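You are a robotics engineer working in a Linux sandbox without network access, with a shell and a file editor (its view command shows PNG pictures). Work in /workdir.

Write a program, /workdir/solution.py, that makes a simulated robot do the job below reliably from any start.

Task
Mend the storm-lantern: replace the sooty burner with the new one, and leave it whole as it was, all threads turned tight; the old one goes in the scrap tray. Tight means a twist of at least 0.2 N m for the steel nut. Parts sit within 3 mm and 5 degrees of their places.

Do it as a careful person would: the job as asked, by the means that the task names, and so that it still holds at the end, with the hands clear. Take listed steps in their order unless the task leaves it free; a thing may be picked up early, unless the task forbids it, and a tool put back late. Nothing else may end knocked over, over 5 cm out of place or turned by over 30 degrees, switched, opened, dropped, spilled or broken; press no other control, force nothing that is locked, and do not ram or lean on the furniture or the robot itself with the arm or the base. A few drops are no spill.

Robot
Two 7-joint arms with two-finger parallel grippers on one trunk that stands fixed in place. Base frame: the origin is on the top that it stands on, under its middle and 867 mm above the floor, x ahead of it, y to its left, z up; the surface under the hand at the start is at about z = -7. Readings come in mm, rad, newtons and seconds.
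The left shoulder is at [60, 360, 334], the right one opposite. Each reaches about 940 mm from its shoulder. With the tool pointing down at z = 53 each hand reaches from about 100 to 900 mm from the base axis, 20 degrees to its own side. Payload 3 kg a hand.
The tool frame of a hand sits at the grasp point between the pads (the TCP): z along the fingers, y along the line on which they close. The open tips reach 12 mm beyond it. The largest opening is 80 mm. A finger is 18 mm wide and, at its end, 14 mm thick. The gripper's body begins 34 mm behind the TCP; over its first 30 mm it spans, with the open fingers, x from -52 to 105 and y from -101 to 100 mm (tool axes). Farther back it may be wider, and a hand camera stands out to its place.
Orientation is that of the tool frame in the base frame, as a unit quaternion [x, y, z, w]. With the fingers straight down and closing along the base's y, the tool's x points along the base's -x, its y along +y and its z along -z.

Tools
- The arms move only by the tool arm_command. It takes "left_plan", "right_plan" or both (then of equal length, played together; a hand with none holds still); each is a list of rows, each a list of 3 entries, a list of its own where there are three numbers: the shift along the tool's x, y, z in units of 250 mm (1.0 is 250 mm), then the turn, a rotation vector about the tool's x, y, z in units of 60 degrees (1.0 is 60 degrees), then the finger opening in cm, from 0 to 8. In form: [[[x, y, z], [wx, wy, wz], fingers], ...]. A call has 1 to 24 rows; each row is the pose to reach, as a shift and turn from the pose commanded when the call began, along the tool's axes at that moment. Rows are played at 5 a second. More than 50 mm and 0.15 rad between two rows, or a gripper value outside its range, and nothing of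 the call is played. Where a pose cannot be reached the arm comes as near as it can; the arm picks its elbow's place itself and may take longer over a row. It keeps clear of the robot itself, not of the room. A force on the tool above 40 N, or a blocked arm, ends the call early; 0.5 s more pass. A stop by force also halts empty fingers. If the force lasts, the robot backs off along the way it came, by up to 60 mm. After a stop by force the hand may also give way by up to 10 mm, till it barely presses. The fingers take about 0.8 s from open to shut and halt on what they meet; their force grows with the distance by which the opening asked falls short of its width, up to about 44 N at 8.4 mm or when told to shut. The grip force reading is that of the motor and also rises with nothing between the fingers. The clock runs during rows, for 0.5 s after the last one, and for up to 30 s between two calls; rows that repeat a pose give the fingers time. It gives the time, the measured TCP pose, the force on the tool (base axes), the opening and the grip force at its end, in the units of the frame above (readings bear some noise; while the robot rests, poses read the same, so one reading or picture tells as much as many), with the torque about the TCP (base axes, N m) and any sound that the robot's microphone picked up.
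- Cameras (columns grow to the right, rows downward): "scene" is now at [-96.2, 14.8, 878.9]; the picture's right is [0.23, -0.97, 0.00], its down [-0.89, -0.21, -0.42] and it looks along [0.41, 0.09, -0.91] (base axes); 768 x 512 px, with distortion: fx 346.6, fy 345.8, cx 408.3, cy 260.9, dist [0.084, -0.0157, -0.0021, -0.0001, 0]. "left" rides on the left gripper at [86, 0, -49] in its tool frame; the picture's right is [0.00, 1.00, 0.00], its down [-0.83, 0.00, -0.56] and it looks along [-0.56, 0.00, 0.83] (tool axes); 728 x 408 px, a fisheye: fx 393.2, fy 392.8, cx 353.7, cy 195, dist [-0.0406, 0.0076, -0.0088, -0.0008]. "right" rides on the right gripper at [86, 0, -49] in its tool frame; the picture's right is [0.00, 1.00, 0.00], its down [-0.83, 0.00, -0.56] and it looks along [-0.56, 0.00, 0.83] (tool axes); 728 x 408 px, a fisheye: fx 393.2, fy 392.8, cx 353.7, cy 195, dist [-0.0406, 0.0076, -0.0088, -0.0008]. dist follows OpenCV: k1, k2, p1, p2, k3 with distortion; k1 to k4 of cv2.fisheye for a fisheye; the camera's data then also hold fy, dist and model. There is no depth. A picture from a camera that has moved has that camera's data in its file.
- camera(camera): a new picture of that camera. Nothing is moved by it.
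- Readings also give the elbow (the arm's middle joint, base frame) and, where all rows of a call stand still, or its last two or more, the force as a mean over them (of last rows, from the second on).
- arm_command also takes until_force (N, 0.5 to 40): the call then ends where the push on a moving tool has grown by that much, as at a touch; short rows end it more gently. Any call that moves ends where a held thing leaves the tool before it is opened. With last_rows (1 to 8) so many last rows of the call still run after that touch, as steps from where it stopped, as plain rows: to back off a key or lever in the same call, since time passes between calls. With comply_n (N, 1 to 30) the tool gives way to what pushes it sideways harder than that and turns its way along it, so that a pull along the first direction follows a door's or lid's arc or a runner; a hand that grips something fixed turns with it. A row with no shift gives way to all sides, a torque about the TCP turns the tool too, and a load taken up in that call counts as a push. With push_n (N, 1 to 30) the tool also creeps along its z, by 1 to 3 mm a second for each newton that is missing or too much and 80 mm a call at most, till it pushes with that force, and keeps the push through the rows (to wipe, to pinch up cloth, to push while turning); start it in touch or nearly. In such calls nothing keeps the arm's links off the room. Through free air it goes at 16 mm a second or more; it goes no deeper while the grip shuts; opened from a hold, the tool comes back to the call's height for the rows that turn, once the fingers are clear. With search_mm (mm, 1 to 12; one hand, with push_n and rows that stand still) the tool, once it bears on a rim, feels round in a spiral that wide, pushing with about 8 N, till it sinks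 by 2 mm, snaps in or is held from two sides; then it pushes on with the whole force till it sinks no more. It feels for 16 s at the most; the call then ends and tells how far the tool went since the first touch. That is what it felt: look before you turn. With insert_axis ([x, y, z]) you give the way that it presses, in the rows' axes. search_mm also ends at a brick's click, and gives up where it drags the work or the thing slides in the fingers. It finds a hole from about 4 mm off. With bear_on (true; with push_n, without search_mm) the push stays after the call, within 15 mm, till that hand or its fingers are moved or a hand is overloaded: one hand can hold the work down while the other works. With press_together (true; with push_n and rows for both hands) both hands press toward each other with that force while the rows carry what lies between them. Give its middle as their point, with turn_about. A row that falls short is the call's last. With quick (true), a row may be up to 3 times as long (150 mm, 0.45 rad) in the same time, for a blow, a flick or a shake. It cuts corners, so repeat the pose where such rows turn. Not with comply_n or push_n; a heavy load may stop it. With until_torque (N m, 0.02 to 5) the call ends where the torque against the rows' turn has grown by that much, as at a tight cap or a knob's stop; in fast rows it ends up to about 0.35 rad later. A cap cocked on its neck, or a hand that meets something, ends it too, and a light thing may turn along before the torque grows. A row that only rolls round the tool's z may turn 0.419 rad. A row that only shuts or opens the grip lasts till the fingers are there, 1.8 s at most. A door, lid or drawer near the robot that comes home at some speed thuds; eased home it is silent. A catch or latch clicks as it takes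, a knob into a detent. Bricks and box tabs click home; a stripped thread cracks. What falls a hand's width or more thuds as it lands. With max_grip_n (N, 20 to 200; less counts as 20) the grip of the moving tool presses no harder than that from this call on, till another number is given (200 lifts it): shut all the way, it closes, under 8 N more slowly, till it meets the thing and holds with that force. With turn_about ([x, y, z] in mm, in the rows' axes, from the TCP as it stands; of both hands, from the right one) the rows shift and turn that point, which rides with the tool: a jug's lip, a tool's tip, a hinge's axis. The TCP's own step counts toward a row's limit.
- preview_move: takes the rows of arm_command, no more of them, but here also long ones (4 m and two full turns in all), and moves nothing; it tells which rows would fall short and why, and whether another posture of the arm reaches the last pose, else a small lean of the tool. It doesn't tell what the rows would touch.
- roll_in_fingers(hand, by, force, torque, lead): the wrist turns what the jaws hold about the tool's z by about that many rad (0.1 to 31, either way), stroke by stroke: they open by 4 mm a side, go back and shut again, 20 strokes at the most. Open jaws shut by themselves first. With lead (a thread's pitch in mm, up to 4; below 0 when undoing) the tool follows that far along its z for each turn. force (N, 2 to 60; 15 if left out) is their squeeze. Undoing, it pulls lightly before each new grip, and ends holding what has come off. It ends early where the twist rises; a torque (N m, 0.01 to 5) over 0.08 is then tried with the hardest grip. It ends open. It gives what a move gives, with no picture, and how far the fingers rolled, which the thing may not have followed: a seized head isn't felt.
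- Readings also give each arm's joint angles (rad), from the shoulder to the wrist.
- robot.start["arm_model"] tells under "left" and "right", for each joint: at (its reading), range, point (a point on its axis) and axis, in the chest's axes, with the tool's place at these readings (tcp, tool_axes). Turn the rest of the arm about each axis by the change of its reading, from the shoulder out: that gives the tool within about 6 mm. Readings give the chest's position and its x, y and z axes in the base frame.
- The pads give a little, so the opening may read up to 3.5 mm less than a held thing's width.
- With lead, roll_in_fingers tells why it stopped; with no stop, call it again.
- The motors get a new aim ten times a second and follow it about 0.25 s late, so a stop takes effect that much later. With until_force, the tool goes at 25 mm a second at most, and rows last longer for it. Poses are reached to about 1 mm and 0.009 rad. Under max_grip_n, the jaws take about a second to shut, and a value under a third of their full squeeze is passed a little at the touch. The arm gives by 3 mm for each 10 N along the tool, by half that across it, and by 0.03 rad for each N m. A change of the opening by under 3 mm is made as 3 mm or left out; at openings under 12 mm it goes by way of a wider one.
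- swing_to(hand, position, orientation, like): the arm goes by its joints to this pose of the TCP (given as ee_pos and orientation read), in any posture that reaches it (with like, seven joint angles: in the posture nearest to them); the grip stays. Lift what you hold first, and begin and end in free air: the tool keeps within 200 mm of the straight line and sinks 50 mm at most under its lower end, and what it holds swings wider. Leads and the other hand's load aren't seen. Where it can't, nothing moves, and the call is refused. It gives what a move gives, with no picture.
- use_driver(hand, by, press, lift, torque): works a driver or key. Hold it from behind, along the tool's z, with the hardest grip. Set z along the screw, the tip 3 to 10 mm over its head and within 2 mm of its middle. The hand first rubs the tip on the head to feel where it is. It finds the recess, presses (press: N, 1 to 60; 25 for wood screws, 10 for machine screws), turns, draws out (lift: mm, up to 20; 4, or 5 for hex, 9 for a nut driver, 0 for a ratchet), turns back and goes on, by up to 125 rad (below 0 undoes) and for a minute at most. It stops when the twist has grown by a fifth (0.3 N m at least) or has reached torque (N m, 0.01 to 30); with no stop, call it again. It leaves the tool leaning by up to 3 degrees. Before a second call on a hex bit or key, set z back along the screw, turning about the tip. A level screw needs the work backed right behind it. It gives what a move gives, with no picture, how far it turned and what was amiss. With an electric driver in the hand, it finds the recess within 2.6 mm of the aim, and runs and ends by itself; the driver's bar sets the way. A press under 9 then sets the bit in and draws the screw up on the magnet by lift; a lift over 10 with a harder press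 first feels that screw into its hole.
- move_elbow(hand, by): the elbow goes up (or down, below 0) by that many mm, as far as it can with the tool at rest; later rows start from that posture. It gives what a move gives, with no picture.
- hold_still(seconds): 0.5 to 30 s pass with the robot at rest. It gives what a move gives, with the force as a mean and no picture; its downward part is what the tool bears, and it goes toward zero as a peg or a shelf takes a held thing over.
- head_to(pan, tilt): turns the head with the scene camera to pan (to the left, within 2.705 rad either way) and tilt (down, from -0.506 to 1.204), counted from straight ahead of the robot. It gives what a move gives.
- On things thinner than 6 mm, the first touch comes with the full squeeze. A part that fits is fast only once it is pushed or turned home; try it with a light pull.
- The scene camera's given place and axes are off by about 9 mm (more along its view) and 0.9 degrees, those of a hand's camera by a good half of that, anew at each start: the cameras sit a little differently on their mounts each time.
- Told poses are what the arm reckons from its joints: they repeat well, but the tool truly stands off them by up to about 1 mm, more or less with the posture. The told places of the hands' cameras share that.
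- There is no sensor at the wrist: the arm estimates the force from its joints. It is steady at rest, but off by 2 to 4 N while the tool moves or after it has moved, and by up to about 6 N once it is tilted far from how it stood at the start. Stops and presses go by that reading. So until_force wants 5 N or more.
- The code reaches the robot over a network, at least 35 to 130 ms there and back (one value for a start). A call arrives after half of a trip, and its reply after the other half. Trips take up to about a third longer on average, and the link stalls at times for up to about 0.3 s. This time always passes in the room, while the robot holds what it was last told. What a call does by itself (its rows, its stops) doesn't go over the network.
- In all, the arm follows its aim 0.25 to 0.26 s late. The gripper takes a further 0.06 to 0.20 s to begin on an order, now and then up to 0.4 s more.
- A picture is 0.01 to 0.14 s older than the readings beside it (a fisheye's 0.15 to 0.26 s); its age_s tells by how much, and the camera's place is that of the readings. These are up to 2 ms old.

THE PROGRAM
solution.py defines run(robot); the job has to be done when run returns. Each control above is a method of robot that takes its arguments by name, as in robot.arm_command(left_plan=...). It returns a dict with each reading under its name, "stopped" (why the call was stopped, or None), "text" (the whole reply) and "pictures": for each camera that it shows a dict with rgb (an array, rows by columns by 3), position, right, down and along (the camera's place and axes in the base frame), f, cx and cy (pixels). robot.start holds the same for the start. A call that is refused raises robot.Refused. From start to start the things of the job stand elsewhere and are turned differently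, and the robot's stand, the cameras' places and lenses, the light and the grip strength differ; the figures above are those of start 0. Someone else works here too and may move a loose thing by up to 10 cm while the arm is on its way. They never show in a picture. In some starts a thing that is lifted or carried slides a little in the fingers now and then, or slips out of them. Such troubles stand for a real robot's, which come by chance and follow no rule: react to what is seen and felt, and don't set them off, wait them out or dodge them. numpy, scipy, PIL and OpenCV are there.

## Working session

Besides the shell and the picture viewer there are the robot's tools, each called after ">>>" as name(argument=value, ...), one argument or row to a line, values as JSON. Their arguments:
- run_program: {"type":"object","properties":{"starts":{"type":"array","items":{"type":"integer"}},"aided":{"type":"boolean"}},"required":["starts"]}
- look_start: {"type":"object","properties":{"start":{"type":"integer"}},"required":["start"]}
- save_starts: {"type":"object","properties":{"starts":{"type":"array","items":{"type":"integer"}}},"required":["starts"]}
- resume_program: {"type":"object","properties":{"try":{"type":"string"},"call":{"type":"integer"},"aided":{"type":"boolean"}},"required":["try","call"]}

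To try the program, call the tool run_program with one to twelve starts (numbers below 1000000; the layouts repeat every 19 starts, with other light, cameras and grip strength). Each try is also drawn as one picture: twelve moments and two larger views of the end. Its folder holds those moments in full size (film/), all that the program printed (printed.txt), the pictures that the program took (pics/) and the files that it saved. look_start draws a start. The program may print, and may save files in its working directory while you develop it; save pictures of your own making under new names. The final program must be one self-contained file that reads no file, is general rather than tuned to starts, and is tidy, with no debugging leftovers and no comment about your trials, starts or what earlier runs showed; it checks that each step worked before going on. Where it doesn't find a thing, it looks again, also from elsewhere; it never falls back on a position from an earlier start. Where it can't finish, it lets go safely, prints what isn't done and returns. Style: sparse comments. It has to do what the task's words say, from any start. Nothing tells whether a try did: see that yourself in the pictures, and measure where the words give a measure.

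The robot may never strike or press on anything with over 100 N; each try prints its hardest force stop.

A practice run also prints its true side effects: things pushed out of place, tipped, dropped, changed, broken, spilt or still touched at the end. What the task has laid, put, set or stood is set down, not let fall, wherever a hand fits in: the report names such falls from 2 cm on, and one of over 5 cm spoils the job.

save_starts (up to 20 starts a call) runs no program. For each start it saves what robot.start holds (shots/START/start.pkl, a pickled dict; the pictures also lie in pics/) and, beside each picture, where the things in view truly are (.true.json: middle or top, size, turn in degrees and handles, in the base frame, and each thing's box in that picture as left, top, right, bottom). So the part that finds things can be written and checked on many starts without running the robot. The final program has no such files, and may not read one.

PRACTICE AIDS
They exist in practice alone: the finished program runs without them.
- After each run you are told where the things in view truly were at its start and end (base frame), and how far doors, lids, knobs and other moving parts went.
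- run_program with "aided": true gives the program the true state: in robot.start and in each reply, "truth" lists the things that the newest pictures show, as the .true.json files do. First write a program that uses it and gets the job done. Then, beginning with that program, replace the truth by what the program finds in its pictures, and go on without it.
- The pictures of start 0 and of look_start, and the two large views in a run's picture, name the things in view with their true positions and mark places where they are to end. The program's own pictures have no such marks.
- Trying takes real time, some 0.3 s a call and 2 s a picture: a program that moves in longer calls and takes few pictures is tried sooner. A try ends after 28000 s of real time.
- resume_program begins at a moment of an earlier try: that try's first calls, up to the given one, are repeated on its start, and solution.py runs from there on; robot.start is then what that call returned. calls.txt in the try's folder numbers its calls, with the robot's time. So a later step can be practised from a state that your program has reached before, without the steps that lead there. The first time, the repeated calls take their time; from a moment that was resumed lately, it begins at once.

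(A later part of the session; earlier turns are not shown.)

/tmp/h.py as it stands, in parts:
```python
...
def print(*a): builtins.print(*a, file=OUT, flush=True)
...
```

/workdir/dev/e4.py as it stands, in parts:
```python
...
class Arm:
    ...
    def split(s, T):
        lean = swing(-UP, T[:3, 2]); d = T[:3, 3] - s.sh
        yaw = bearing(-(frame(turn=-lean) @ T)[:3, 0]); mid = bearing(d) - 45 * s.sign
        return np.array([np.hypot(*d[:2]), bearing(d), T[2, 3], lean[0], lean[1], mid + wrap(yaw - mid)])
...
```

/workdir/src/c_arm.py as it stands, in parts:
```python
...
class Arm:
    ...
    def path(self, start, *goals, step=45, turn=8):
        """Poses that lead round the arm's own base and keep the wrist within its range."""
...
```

```bash
cd /workdir && cat src/b_vision.py; ls runs/048_start140/pics | grep png | tr '\n' ' '; ls dev
```

```text
# ---------------------------------------------------------------- vision

# Weights of the relative step in red, green and blue from outside to inside, and of any step.
CUES = {'red': (1, -1, 0, 0), 'brass': (0, 1, -1, .15), 'blue': (-1, 0, 1, 0), 'rim': (-3, 0, 4, 0),
        'white': (.2, .3, .5, 0), 'hollow': (0, -1, 0, 0), 'soot': (-2, 2, -1, 0),
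        **dict.fromkeys(('dark', 'brown'), (-.33, -.33, -.33, 0)),
        **dict.fromkeys(('steel', 'face', 'post', 'hole'), (0, 0, 0, 1))}
# Mean and spread of log red/green, log green/blue and log brightness, counted from the table's wood.
TINTS = {'red': ((.62, -.27, -.6), (.25, .2, 1)), 'brass': ((.08, .42, -.3), (.12, .22, 1)),
         'blue': ((-.46, -.53, -.5), (.2, .2, 1)), 'steel': ((-.2, -.32, 0), (.09, .12, .6)),
         'glass': ((-.14, -.18, 0), (.06, .1, .4)), 'soot': ((-.13, -.23, -1.15), (.15, .2, .5)),
         'brown': ((.085, -.085, -.7), (.05, .08, .3))}
HUE = (1, -.3, .09)  # this mix of the three cancels the wood's grain
CELL = 4
GRID = np.stack(np.meshgrid(np.arange(60., 600, CELL), np.arange(-720., 720, CELL), indexing='ij'), -1)
ON_ROBOT = (GRID[..., 0] < 162) & (np.abs(np.abs(GRID[..., 1]) - 360) < 105)
COARSE, FINE = (12, 9, 7, 5, 4, 3, 2, 1.5, 1.2, 1.2), (4, 3, 2, 1.5, 1.2, 1.2)


class View:
    """A picture from a hand's camera."""

    def __init__(self, picture, tool, camera, opening):
        self.lens, self.tool, self.camera = picture, tool, camera
        self.rgb = cv2.GaussianBlur(picture['rgb'].astype(np.float32), (0, 0), 0.6)
        self.hand = [Body(FINGER, tool @ np.diag([1, s, 1, 1]) @ frame((0, opening / 2, 0))) for s in (1, -1)]

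    @property
    def pose(self):
        return self.tool @ self.camera.pose

    def project(self, points):
        p, lens = carry(inv(self.pose), points), self.lens
        r = np.hypot(p[..., 0], p[..., 1]) + 1e-9
        t = np.minimum(np.arctan2(r, p[..., 2]), 1.3)
        scale = t * np.polyval([*lens['dist'][3::-1], 1], t * t) / r
        return p[..., :2] * scale[..., None] * (lens['f'], lens['fy']) + (lens['cx'], lens['cy'])

    def sees(self, uv):
        return ((uv > 3) & (uv < np.array(self.rgb.shape[1::-1]) - 4)).all(-1)

    def tones(self, hidden=()):
        """Colours in the terms of TINTS; NaN where the hand or a hidden body is."""
        log = np.log(cv2.GaussianBlur(self.rgb, (0, 0), 1) + 8)
        tones = np.dstack([log[..., 0] - log[..., 1], log[..., 1] - log[..., 2], log.mean(2)])
        woody = (np.abs(tones[..., :2] - (.24, .36)) < (.15, .22)).all(2)
        if woody.any():
            tones -= np.median(tones[woody], axis=0)
        mask = np.zeros(tones.shape[:2], np.uint8)
        for body in [*self.hand, *hidden]:
            for solid in body.solids:
                uv = self.project(carry(body.world, solid.points))
                if self.sees(uv).any():
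                    cv2.fillConvexPoly(mask, cv2.convexHull(uv.astype(np.int32)), 1)
        tones[morph(mask, cv2.MORPH_DILATE, 7)] = np.nan
        return tones

    def flatten(self, image, z):
        """The image laid on GRID at that height; NaN outside the picture."""
        uv = self.project(np.dstack([GRID, np.full(GRID.shape[:2], z)]))
        return np.where(self.sees(uv), sample(image, uv), np.nan)


def disc(radius):
    return cv2.getStructuringElement(cv2.MORPH_ELLIPSE, (2 * radius + 1,) * 2)


def morph(mask, how, radius):
    return cv2.morphologyEx(mask.astype(np.uint8), how, disc(radius)) > 0


def cells(points):
    """The columns and rows of GRID that lie under the points."""
    return (points[..., 1::-1] - GRID[0, 0, ::-1]) / CELL


def footprints(things):
    mask = np.zeros(GRID.shape[:2], np.uint8)
    for thing in things:
        cv2.fillConvexPoly(mask, cv2.convexHull(cells(thing.points).round().astype(np.int32)), 1)
    return mask > 0


def sample(image, uv):
    return cv2.remap(np.asarray(image, np.float32), uv.astype(np.float32), None, cv2.INTER_LINEAR,
                     borderMode=cv2.BORDER_REPLICATE)


def outline(view, body, scene):
    """Visible points on the body's silhouettes, with their pixels, outward normals and paints."""
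    world, eye = body.world, view.pose[:3, 3]
    own_eye = carry(inv(world), eye)
    pieces = [(np.zeros((0, 3)), np.zeros((0, 3)), np.zeros(0, str))]
    for solid in body.solids:
        ahead, rays = unit(solid.middle - own_eye), solid.points - own_eye
        edge_on = solid.faces is None and solid.paint in ('face', 'dark') and abs(ahead[2]) < .2
        if solid.paint is None or edge_on or (rays @ ahead).min() < 5:
            continue
        across = unit(np.cross(ahead, (.3, .5, .8)))
        flat = np.c_[rays @ across, rays @ np.cross(ahead, across)] / (rays @ ahead)[:, None] * view.lens['f']
        rim = cv2.convexHull(flat.astype(np.float32), returnPoints=False).ravel()
        rim = np.r_[rim, rim[0]]
        arc = np.r_[0, np.cumsum(norm(np.diff(flat[rim], axis=0), axis=1))]
        count = int(np.clip(arc[-1] / 4, 10, 120))
        at = np.interp((np.arange(count) + .5) / count * arc[-1], arc, np.arange(len(arc)))
        a, b = solid.points[rim[at.astype(int)]], solid.points[rim[at.astype(int) + 1]]
        pieces.append((a + (b - a) * (at % 1)[:, None], unit(b - a), np.full(count, solid.paint)))
    own, along, paint = (np.concatenate(x) for x in zip(*pieces))
    points = carry(world, own)
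    uv = view.project(points)
    shown = view.sees(uv) & ((paint != 'bore') | (np.abs(along[:, 2]) > .9))
    for other in [*scene, *view.hand] if shown.any() else ():
        back = inv(other.world)
        theirs, their_eye = carry(back, points), carry(back, eye)
        for solid in other.solids:
            hidden, backed = solid.cut(theirs, their_eye)
            shown &= ~hidden & ~(backed & (paint == str(solid.paint)))
    tangent = unit(view.project(carry(world, own + 0.1 * along)) - uv)
    normal = tangent[:, ::-1] * (1, -1) * np.linalg.det(world)
    return points[shown], uv[shown], normal[shown], paint[shown]


def nearest_edges(view, uv, normal, paint, slack):
    """For each outline pixel: how far along its normal a fitting edge lies, and a weight from 0 to 1."""
    if not len(uv):
        return np.zeros((2, 0))
    steps = np.arange(-2.5 * slack - 4, 2.5 * slack + 4.01, 0.5)
    line = uv[:, None] + normal[:, None] * steps[:, None]
    tangent = normal[:, None, ::-1] * (-1, 1)
    profile = sum(sample(view.rgb, line + k * tangent) for k in (-1.2, 0, 1.2)) / 3
    behind = gaussian_filter1d(profile, 10, axis=1) + 12
    change = -6 * gaussian_filter1d(profile, 1.2, axis=1, order=1) / behind
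    cue = np.array([CUES.get(p, (0, 0, 0, 0)) for p in paint])
    edge = (change * cue[:, None, :3]).sum(2) + cue[:, 3:] * np.sqrt((change ** 2).mean(2))
    if 'soot' in paint:  # in front of the blue tray
        edge = np.maximum(edge, change @ (1, 0, -1.5))
    if 'glass' in paint:  # glass only draws the colour behind it a little toward grey
        edge += 3 * (change * unit((82, 82, 77) / behind - 1)).sum(2) * ~cue.any(1)[:, None]
        edge /= 1 + (maximum_filter1d(norm(change * behind, axis=2), 9) / 65) ** 6
    edge = np.maximum(edge, 0)
    before, here, after, steps = edge[:, :-2], edge[:, 1:-1], edge[:, 2:], steps[1:-1]
    peak = (here >= before) & (here > after)
    weight = peak * here ** 2 / (here ** 2 + .15 ** 2) * np.exp(-.5 * (steps / slack) ** 2)
    offset = steps + .25 * np.clip((after - before) / np.maximum(2 * here - before - after, 1e-9), -1, 1)
    best = np.arange(len(uv)), weight.argmax(1)
    return offset[best], weight[best]


def fit(views, free, scene, slacks=FINE):
    """Move the free bodies, each within its spread (3 shifts, 3 turns), till outlines and edges agree."""
    spread = np.concatenate(list(free.values())).astype(float)
    moved = np.zeros(len(spread))
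    for slack in slacks:
        stiffness, pull = np.diag(spread ** -2), -moved / spread ** 2
        for view in views:
            for body in [*scene, *view.hand]:
                movers = [(6 * k, b) for k, b in enumerate(free) if b in (body, body.base, view.camera)]
                if not movers:
                    continue
                points, uv, normal, paint = outline(view, body, scene)
                offset, weight = nearest_edges(view, uv, normal, paint, slack)
                slope = ((view.project(points[:, None] + .1 * np.eye(3)) - uv[:, None]) * normal[:, None]).sum(2) / .1
                jacobian = np.zeros((len(points), len(spread)))
                for k, mover in movers:
                    if mover is view.camera:
                        axes, pivot = -view.tool[:3, :3], view.pose[:3, 3]
                    else:
                        axes, pivot = world_of(mover.base)[:3, :3], mover.centre
                    jacobian[:, k:k + 6] = np.c_[slope @ axes, np.radians(np.cross(points - pivot, slope) @ axes)]
                weighted = jacobian.T * weight / max(slack, 3) ** 2
                stiffness += weighted @ jacobian
                pull += weighted @ offset
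        step = np.linalg.solve(stiffness, pull)
        moved += step
        for body, own_step in zip(free, step.reshape(-1, 6)):
            body.nudge(own_step)


def seat_camera(views):
    """Shift a camera on its mount to where the outlines of the fingers fit its pictures best."""
    view, shifts = views[0], np.array(list(product(np.arange(-21, 22, 1.5), repeat=3)))
    points, _, normal, paint = map(np.concatenate, zip(*(outline(view, finger, []) for finger in view.hand)))
    uv, score = view.project(points - (shifts @ view.tool[:3, :3].T)[:, None]), -(norm(shifts, axis=1) / 80) ** 2
    for view in views:
        blue = cv2.GaussianBlur(np.log(view.rgb[..., 2] + 12), (0, 0), 2)
        step = sample(blue, uv - 4 * normal) - sample(blue, uv + 4 * normal)
        score += np.tanh(3 * step * np.where(paint == 'white', 1, -1)).mean(1) / len(views)
    view.camera.nudge(np.r_[shifts[score.argmax()], 0, 0, 0])


def match(views, thing, scene, slack=1.5):
    """The share of the outline of a thing, and of what it carries, that the pictures confirm."""
    bodies = [thing] + [body for body in scene if body.base is thing]
    weights = np.concatenate([nearest_edges(view, *outline(view, body, scene)[1:], slack)[1]
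                              for view in views for body in bodies])
    return weights.sum() / (len(weights) + 5)


def in_sight(views, thing, scene):
    """How many points of the thing's outline nothing hides."""
    return sum(len(outline(view, thing, scene)[0]) for view in views)


def track(views, thing, spread, scene):
    """Fit one thing, anew from poses close by while its outline is in doubt; give its match."""
    rng, start, best = np.random.default_rng(0), thing.pose, (-1, None)
    for k in range(14 if thing.paint == 'glass' else 6):
        thing.pose = start if k < 2 else best[1]
        thing.nudge((k > 1) * .6 * np.minimum(spread, 4) * rng.normal(size=6))
        fit(views, {thing: spread}, scene, COARSE if k == 1 else FINE)
        score = match(views, thing, scene)
        if score > best[0] + .02:
            best = score, thing.pose
        if k and best[0] > .45 and thing.paint != 'glass':
            break
    score, thing.pose = best
    return score


def top_view(views, images, z):
    layers = np.array([view.flatten(image, z) for view, image in zip(views, images)])
    return np.nansum(layers, axis=0) / (np.isfinite(layers).sum(0) + .2)


def contrast(layer, points, rim=3):
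    """At each cell: the layer's mean in the footprint of the points, less its mean on a rim round it."""
    corners = np.round(points[:, 1::-1] / CELL).astype(np.int32)
    half = int(np.abs(corners).max()) + rim
    inside = cv2.fillConvexPoly(np.zeros((2 * half + 1,) * 2), cv2.convexHull(corners + half), 1)
    outside = cv2.dilate(inside, disc(rim)) - inside
    return cv2.filter2D(layer, -1, inside / inside.sum() - outside / outside.sum(), borderType=cv2.BORDER_CONSTANT)


def likeness(tones, paint):
    if paint == 'glass':
        return np.clip(tones @ (-5, -5, -1.5), -1, 1.5) * (np.abs(tones) < (.3, .4, .8)).all(2)
    mean, spread = TINTS[paint]
    return np.exp(-.5 * (((tones - mean) / spread) ** 2).sum(2))


def masked(points, eye, bodies):
    """Which of the points the bodies hide from the eye."""
    return np.any([solid.cut(carry(inv(body.world), points), carry(inv(body.world), eye))[0]
                   for body in bodies for solid in body.solids], axis=0)


def hue_match(view, tones, thing, others):
    """How well the better half of the thing's bulk shows its colour."""
    points = carry(thing.world, .7 * thing.solids[0].cloud + .3 * thing.solids[0].middle)
    uv = view.project(points)
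    like = np.nan_to_num(likeness(sample(tones, uv[None]), thing.paint)[0])
    like *= view.sees(uv) & ~masked(points, view.pose[:3, 3], others)
    return np.sort(like)[len(like) // 2:].mean()


def sightings(views, tones, thing, scene, bench):
    """Places where the thing's colour stands out, best first, each as the poses it may have there."""
    images, poses = [likeness(image, thing.paint) for image in tones], thing.rests()
    shape = np.concatenate([carry(frame() if body is thing else body.pose, solid.points) for body in scene
                            for solid in body.solids if thing in (body, body.base) and solid.paint == thing.paint])
    scores, layers = np.zeros((len(poses), *GRID.shape[:2])), {}
    ground = bench.level(GRID, scene[1:] if isinstance(thing, Part) else ())
    for score, pose in zip(scores, poses):
        points = carry(pose, shape)
        storeys = [points[chosen] for chosen in (points[:, 2] < 100, points[:, 2] >= 100) if chosen.any()]
        for storey in storeys:
            z = round(storey[:, 2].mean(), -1)
            if z not in layers:
                layers[z] = top_view(views, images, ground + z)
            score += contrast(layers[z], storey) / len(storeys)
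    scores *= bench.likely ** 2
    least = max(0.1, 0.4 * scores.max())
    for _ in range(5):
        i, j = np.unravel_index(scores.argmax(), scores.shape)[1:]
        here = scores[:, i, j]
        if here.max() < least:
            return
        place = frame((*GRID[i, j], ground[i, j]))
        yield [place @ pose for pose, score in zip(poses, here) if score > (.5 if thing.round else .9) * here.max()]
        scores[:, norm(GRID - GRID[i, j], axis=2) < 1.5 * thing.radius + 15] = 0


def askew(views, thing, scene):
    """Try a part in poses in which it leans on something; these score less than level ones."""
    poses, centred = [thing.pose], frame(-thing.solids[0].middle)
    if thing.round and thing.paint != 'glass':
        poses += [frame(thing.bulk, UP * yaw) @ frame(turn=(0, tilt, 0)) @ centred
                  for tilt in (30, 70, 110, 150) for yaw in range(0, 360, 45)]
    for thing.pose in poses:
        fit(views, {thing: (5, 5, 2, 20, 20, 20)}, scene, COARSE)
        yield match(views, thing, scene) - .12


def find(views, thing, others, bench, dismissed=()):
    """Set the thing where the pictures show it best, and tell how well they do."""
    scene, last, loose = [thing, *others], thing.pose, isinstance(thing, Part)
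    taken = [*dismissed, *(other.bulk for other in others if loose and other.round)]
    tones = [view.tones() for view in views]

    def rate(pose):
        thing.pose = pose
        return match(views, thing, scene, 4)

    def refine(pose):
        thing.pose = pose
        fit(views, {thing: thing.spread(15, 4)}, scene, COARSE)
        score = match(views, thing, scene)
        if score > .2:
            score = track(views, thing, thing.spread(4, 1), scene)
        return weigh(score)

    def weigh(score):
        vacant = all(norm(thing.bulk - place) > 22 for place in taken)
        far = last is not None and norm((last - thing.pose)[:2, 3]) > 200
        likely = sample(bench.likely, cells(thing.bulk)[None, None]).item()
        if loose and thing.paint != 'glass':
            score *= min(max(hue_match(*pair, thing, others) for pair in zip(views, tones)) / .7, 1)
        return vacant * score * min(likely, .7 if far else 1) * (1.1 if loose and thing.seated else 1), thing.pose

    seeds = [] if last is None else [last, thing.goal] if loose else [last]
    for poses in sightings(views, tones, thing, scene, bench):
        seeds += sorted(poses, key=rate)[-3:] + poses[:thing.round]
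    score, thing.pose = max([(0, last), *map(refine, seeds)], key=FIRST)
    if loose and .2 < score < .6 and len(views) < 3:
        place = frame((*thing.bulk[:2], thing.points[:, 2].min()))
        score, thing.pose = max((score, thing.pose), *(refine(place @ pose) for pose in thing.rests()), key=FIRST)
        score, thing.pose = max((score, thing.pose), *map(weigh, askew(views, thing, scene)), key=FIRST)
    if last is not None and not thing.round and last[:3, 0] @ thing.pose[:3, 0] < 0:
        thing.pose = thing.pose @ frame(turn=UP * 180)
    return score


class Bench:
    """The table: where the work board lies, what is bare wood, and where other things may stand."""

    def __init__(self):
        self.board, self.top, self.table, self.clutter = frame(), 0., 0., np.zeros((0, 3))
        self.bare, self.likely = ~ON_ROBOT, 1. * ~ON_ROBOT

    def chart(self, views, scene, lantern):
        self.top = lantern.world[2, 3]
        self.table = self.top + BOARD[0, 2]
        tones = [view.tones(scene) for view in views]
        odd = [morph(morph((np.abs(t @ HUE) > .06) | (np.abs(t[..., 1]) > .2) | (t[..., 2] < -.9), cv2.MORPH_OPEN, 1),
                     cv2.MORPH_CLOSE, 8) + 0 * t[..., 0] for t in tones]
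        self.fit_board(views, [np.where(o[..., None] == 0, t, np.nan) for t, o in zip(tones, odd)], scene)

        def wood_behind(z):
            return np.any([view.flatten(image, z) < .5 for view, image in zip(views, odd)], axis=0)

        redness = top_view(views, [np.clip(t @ (1, -.4, 0), -.06, .06) for t in tones], self.table)
        other_wood = cv2.medianBlur(redness.astype(np.float32), 5) > .031
        known = morph(ON_ROBOT | footprints(scene), cv2.MORPH_DILATE, 5)
        taken = morph((other_wood | ~wood_behind(self.table)) & ~known, cv2.MORPH_OPEN, 2)
        taken[-3:] = taken[:, :4] = taken[:, -4:] = True
        self.bare = ~taken & ~ON_ROBOT
        beyond, heights = self.overhang(GRID), self.table + np.arange(10, 400, 30)
        self.likely = np.where(self.bare & (beyond < 150), 1, .7) * (~ON_ROBOT & (beyond < 180 + 120 * self.bare))
        layers = [taken, taken, taken & (beyond > 0)]
        for z in heights[3:]:
            above = morph(layers[-1], cv2.MORPH_DILATE, 3) & morph(taken, cv2.MORPH_DILATE, 6)
            layers.append(above & ~wood_behind(z) & (z < 115 + (beyond / 13) ** 2))  # only low things adjoin the board
        solid = np.array(layers)[:, ::4, ::4]
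        solid[heights < 220] |= ((np.abs(beyond - 162) < 12) & (GRID[..., 0] > 300))[::4, ::4]  # glass shows no colour
        k, i, j = np.nonzero(solid & ~binary_erosion(solid, border_value=1))
        self.clutter = np.c_[GRID[4 * i, 4 * j], heights[k]]

    def fit_board(self, views, tones, scene):
        """The board is yellower than the table and has a thin shadow round it."""
        yellow = top_view(views, [-np.clip(t @ HUE, -.035, .025) for t in tones], self.top)
        light = top_view(views, [t[..., 2] - cv2.GaussianBlur(t[..., 2], (25, 25), 8) for t in tones], self.top)
        turns, scores = [frame(turn=UP * yaw) for yaw in range(-40, 41)], []
        for turn in turns:
            score = contrast(yellow, carry(turn, BOARD), 8) + .3 * contrast(light, carry(turn, BOARD), 1)
            for thing in (thing for thing in scene if not isinstance(thing, Part)):
                score[(np.abs((thing.centre[:2] - GRID) @ turn[:2, :2]) > BOARD[-1, :2] - 30).any(2)] *= .6
            scores.append(score)
        k, i, j = np.unravel_index(np.argmax(scores), np.shape(scores))
        self.board = frame((*GRID[i, j], self.top)) @ turns[k]

    def overhang(self, xy):
        return (np.abs((xy - self.board[:2, 3]) @ self.board[:2, :2]) - BOARD[-1, :2]).max(-1)

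    def level(self, xy, things=()):
        """The height of the wood, or of one of the things where a part can come to lie on it."""
        z = np.where(self.overhang(xy) < 0, self.top, self.table)
        for pose, deck in ((thing.world, solid) for thing in things if not thing.round for solid in thing.solids[:2]):
            off = (xy - carry(pose, deck.middle)[:2]) @ pose[:2, :2] / np.ptp(deck.points, axis=0)[:2]
            z = np.where(norm(off, 4, axis=-1) < .5, np.maximum(z, carry(pose, deck.points)[:, 2].max()), z)
        return z

    def room(self, things):
        """For each cell, the distance to anything but bare wood."""
        return CELL * cv2.distanceTransform((self.bare & ~footprints(things)).astype(np.uint8), cv2.DIST_L2, 5)


000_left.png 000_right.png 000_scene.png 009_left.png 014_left.png 022_right.png 026_right.png 034_left.png 039_left.png 043_left.png 047_left.png 052_left.png 057_left.png 065_right.png 069_right.png 077_left.png 082_left.png 086_left.png 090_left.png 099_right.png 102_right.png bench_0.pkl
bench_1.pkl
bench_10.pkl
bench_11.pkl
bench_12.pkl
bench_13.pkl
bench_14.pkl
bench_15.pkl
bench_16.pkl
bench_17.pkl
bench_18.pkl
bench_2.pkl
bench_3.pkl
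bench_4.pkl
bench_5.pkl
bench_6.pkl
bench_7.pkl
bench_8.pkl
bench_9.pkl
col.py
col2.py
ctx.sh
dbg.py
dims.pkl
dims.py
e1.py
e2.py
e3.py
e4.py
e5.py
e6.py
e7.py
e8.py
ed.py
exp_b.py
exp_t.py
fault.py
fitdims.py
hook.py
j.png
jolt.py
last.png
last.py
lib0.py
lib1.py
m102.png
m134.png
mk.sh
mock.py
pc.py
plan1.py
plan2.py
pp.py
rebench.py
reopen.py
reopen2.py
rp.py
sc.sh
scatter.py
sh.py
sm.sh
smoke.py
solution_028.py
solution_030.py
solution_039.py
solution_043.py
solution_047.py
src_016
src_019
src_020
src_023
src_024
src_026
src_027
src_028
steps.py
t1.py
t10.py
t11.py
t12.py
t13.py
t2.py
t20.py
t21.py
t22.py
t23.py
t24.py
t25.py
t26.py
t27.py
t28.py
t29.py
t3.py
t30.py
t31.py
t32.py
t33.py
t34.py
t35.py
t4.py
t40.py
t41.py
t5.py
t6.py
t7.py
t8.py
t9.py
tq.py
tq2.py
tray.png
trayv.py
vis0.py
```

```bash
cd /workdir && cat > dev/mont.py <<'E'
import sys,glob,os
from PIL import Image, ImageDraw
run=sys.argv[1]; lo,hi=(int(sys.argv[2]),int(sys.argv[3])) if len(sys.argv)>3 else (0,10**6)
fs=sorted((f for f in glob.glob(f'runs/{run}/pics/*.png') if lo<=int(os.path.basename(f).split('_')[0])<=hi), key=lambda f:int(os.path.basename(f).split('_')[0]))[:24]
W=Image.new('RGB',(4*480,((len(fs)+3)//4)*270))
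for i,f in enumerate(fs):
    im=Image.open(f).convert('RGB').resize((480,270))
    ImageDraw.Draw(im).text((5,5),os.path.basename(f),fill='yellow')
    W.paste(im,(i%4*480,i//4*270))
W.save('dev/mont.png')
E
python dev/mont.py 048_start140
```

```text
(no output)
```

View /workdir/dev/mont.png

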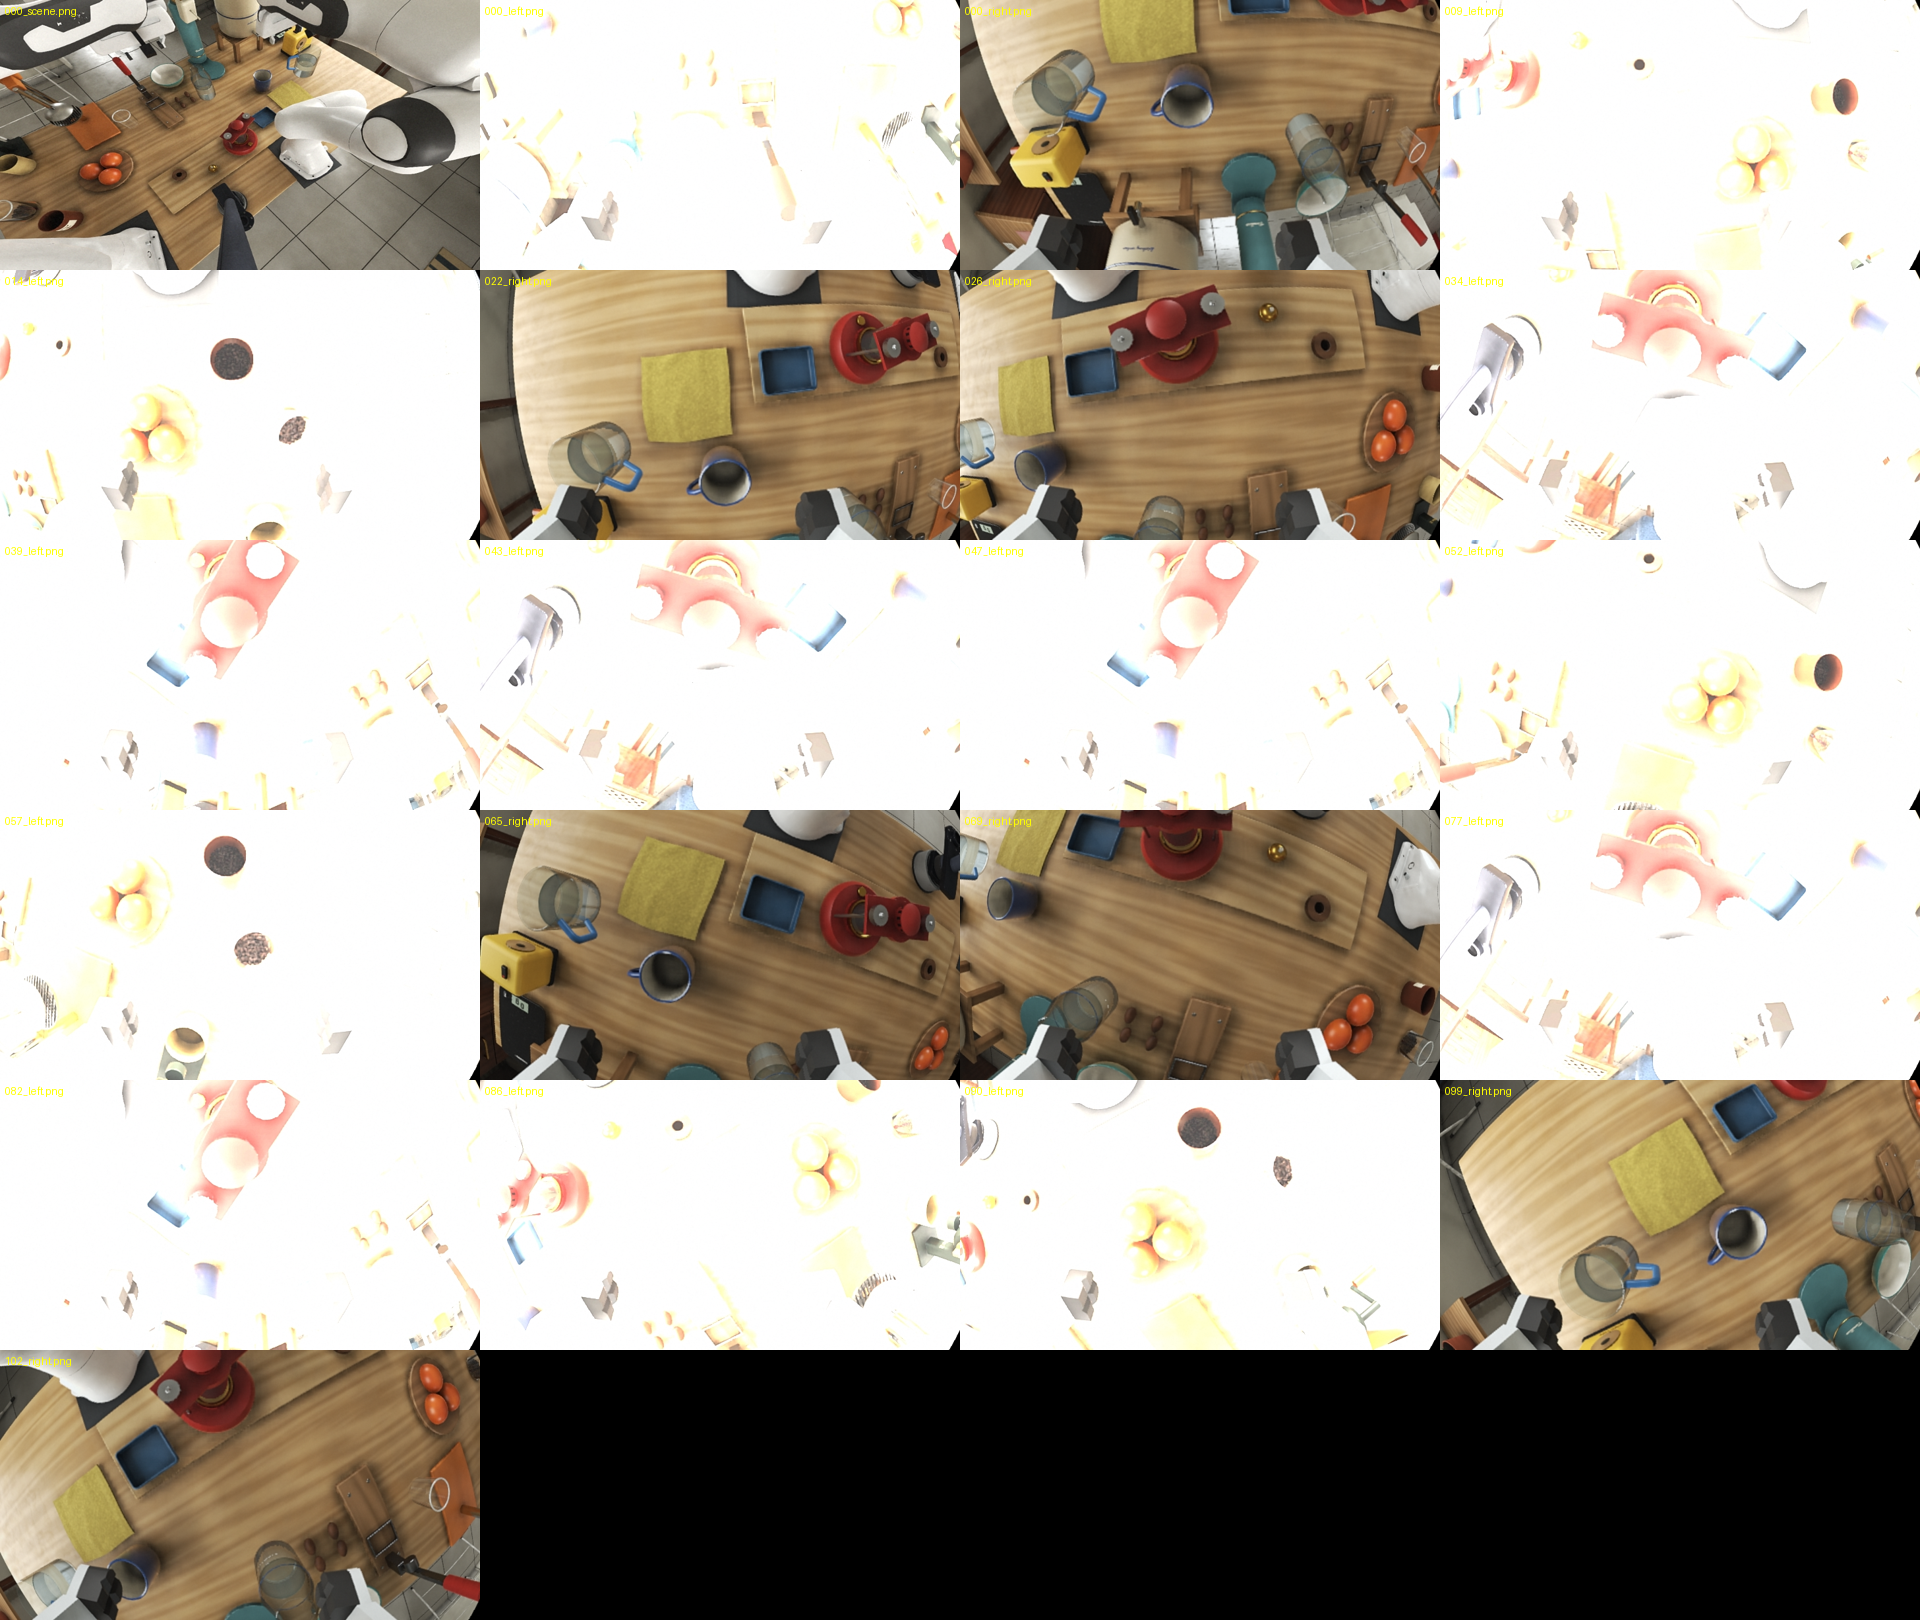

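```bash
cd /workdir && ls shots | wc -l; cat > dev/expo.py <<'E'
import glob,re,numpy as np
from PIL import Image
seen={}
for f in glob.glob('runs/*/pics/000_left.png')+glob.glob('shots/*/pics/000_left.png'):
    m=re.search(r'start(\d+)/|shots/(\d+)/',f); s=int(m.group(1) or m.group(2))
    if s in seen: continue
    try:
        a=[np.asarray(Image.open(f.replace('left',k)).convert('RGB')) for k in ('left','right','scene')]
    except Exception as e: continue
    seen[s]=[(x.mean(),(x.max(2)>250).mean()) for x in a]
print(len(seen))
rows=[(v[i][1],v[i][0],s,s%19,k) for s,v in seen.items() for i,k in enumerate(('left','right','scene'))]
for r in sorted(rows)[::-1][:12]: print('sat %.2f mean %.0f start %d layout %d %s'%r)
for r in sorted(rows,key=lambda r:r[1])[:6]: print('sat %.2f mean %.0f start %d layout %d %s'%r)
print([(s,round(v[0][0])) for s,v in sorted(seen.items()) if s%19==140%19])
E
python dev/expo.py; cat runs/048_start140/pics/000_left.json; python dev/mont.py 048_start145 60 200
```

```text
38
151
sat 0.97 mean 251 start 140 layout 7 left
sat 0.21 mean 156 start 146 layout 13 scene
sat 0.19 mean 161 start 112 layout 17 scene
sat 0.18 mean 156 start 139 layout 6 scene
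sat 0.16 mean 160 start 68 layout 11 scene
sat 0.14 mean 152 start 138 layout 5 left
sat 0.13 mean 143 start 28 layout 9 scene
sat 0.12 mean 144 start 116 layout 2 right
sat 0.12 mean 152 start 99 layout 4 scene
sat 0.12 mean 161 start 148 layout 15 scene
sat 0.11 mean 144 start 26 layout 7 scene
sat 0.11 mean 146 start 116 layout 2 scene
sat 0.00 mean 82 start 62 layout 5 left
sat 0.00 mean 86 start 68 layout 11 left
sat 0.00 mean 87 start 16 layout 16 left
sat 0.00 mean 87 start 50 layout 12 left
sat 0.00 mean 88 start 51 layout 13 left
sat 0.00 mean 89 start 136 layout 3 left
[(7, 113), (26, 119), (45, 112), (64, 108), (83, 111), (102, 101), (121, 115), (140, 251)]
{"position": [392.4, -77.7, 468.8], "right": [0.0003, 1.0, -0.0003], "down": [0.8262, -0.0001, 0.5635], "along": [0.5635, -0.0004, -0.8262], "f": 393.2, "cx": 353.7, "cy": 195.0, "fy": 392.8, "dist": [-0.0406, 0.0076, -0.0088, -0.0008], "model": "fisheye", "age_s": 0.174}
```

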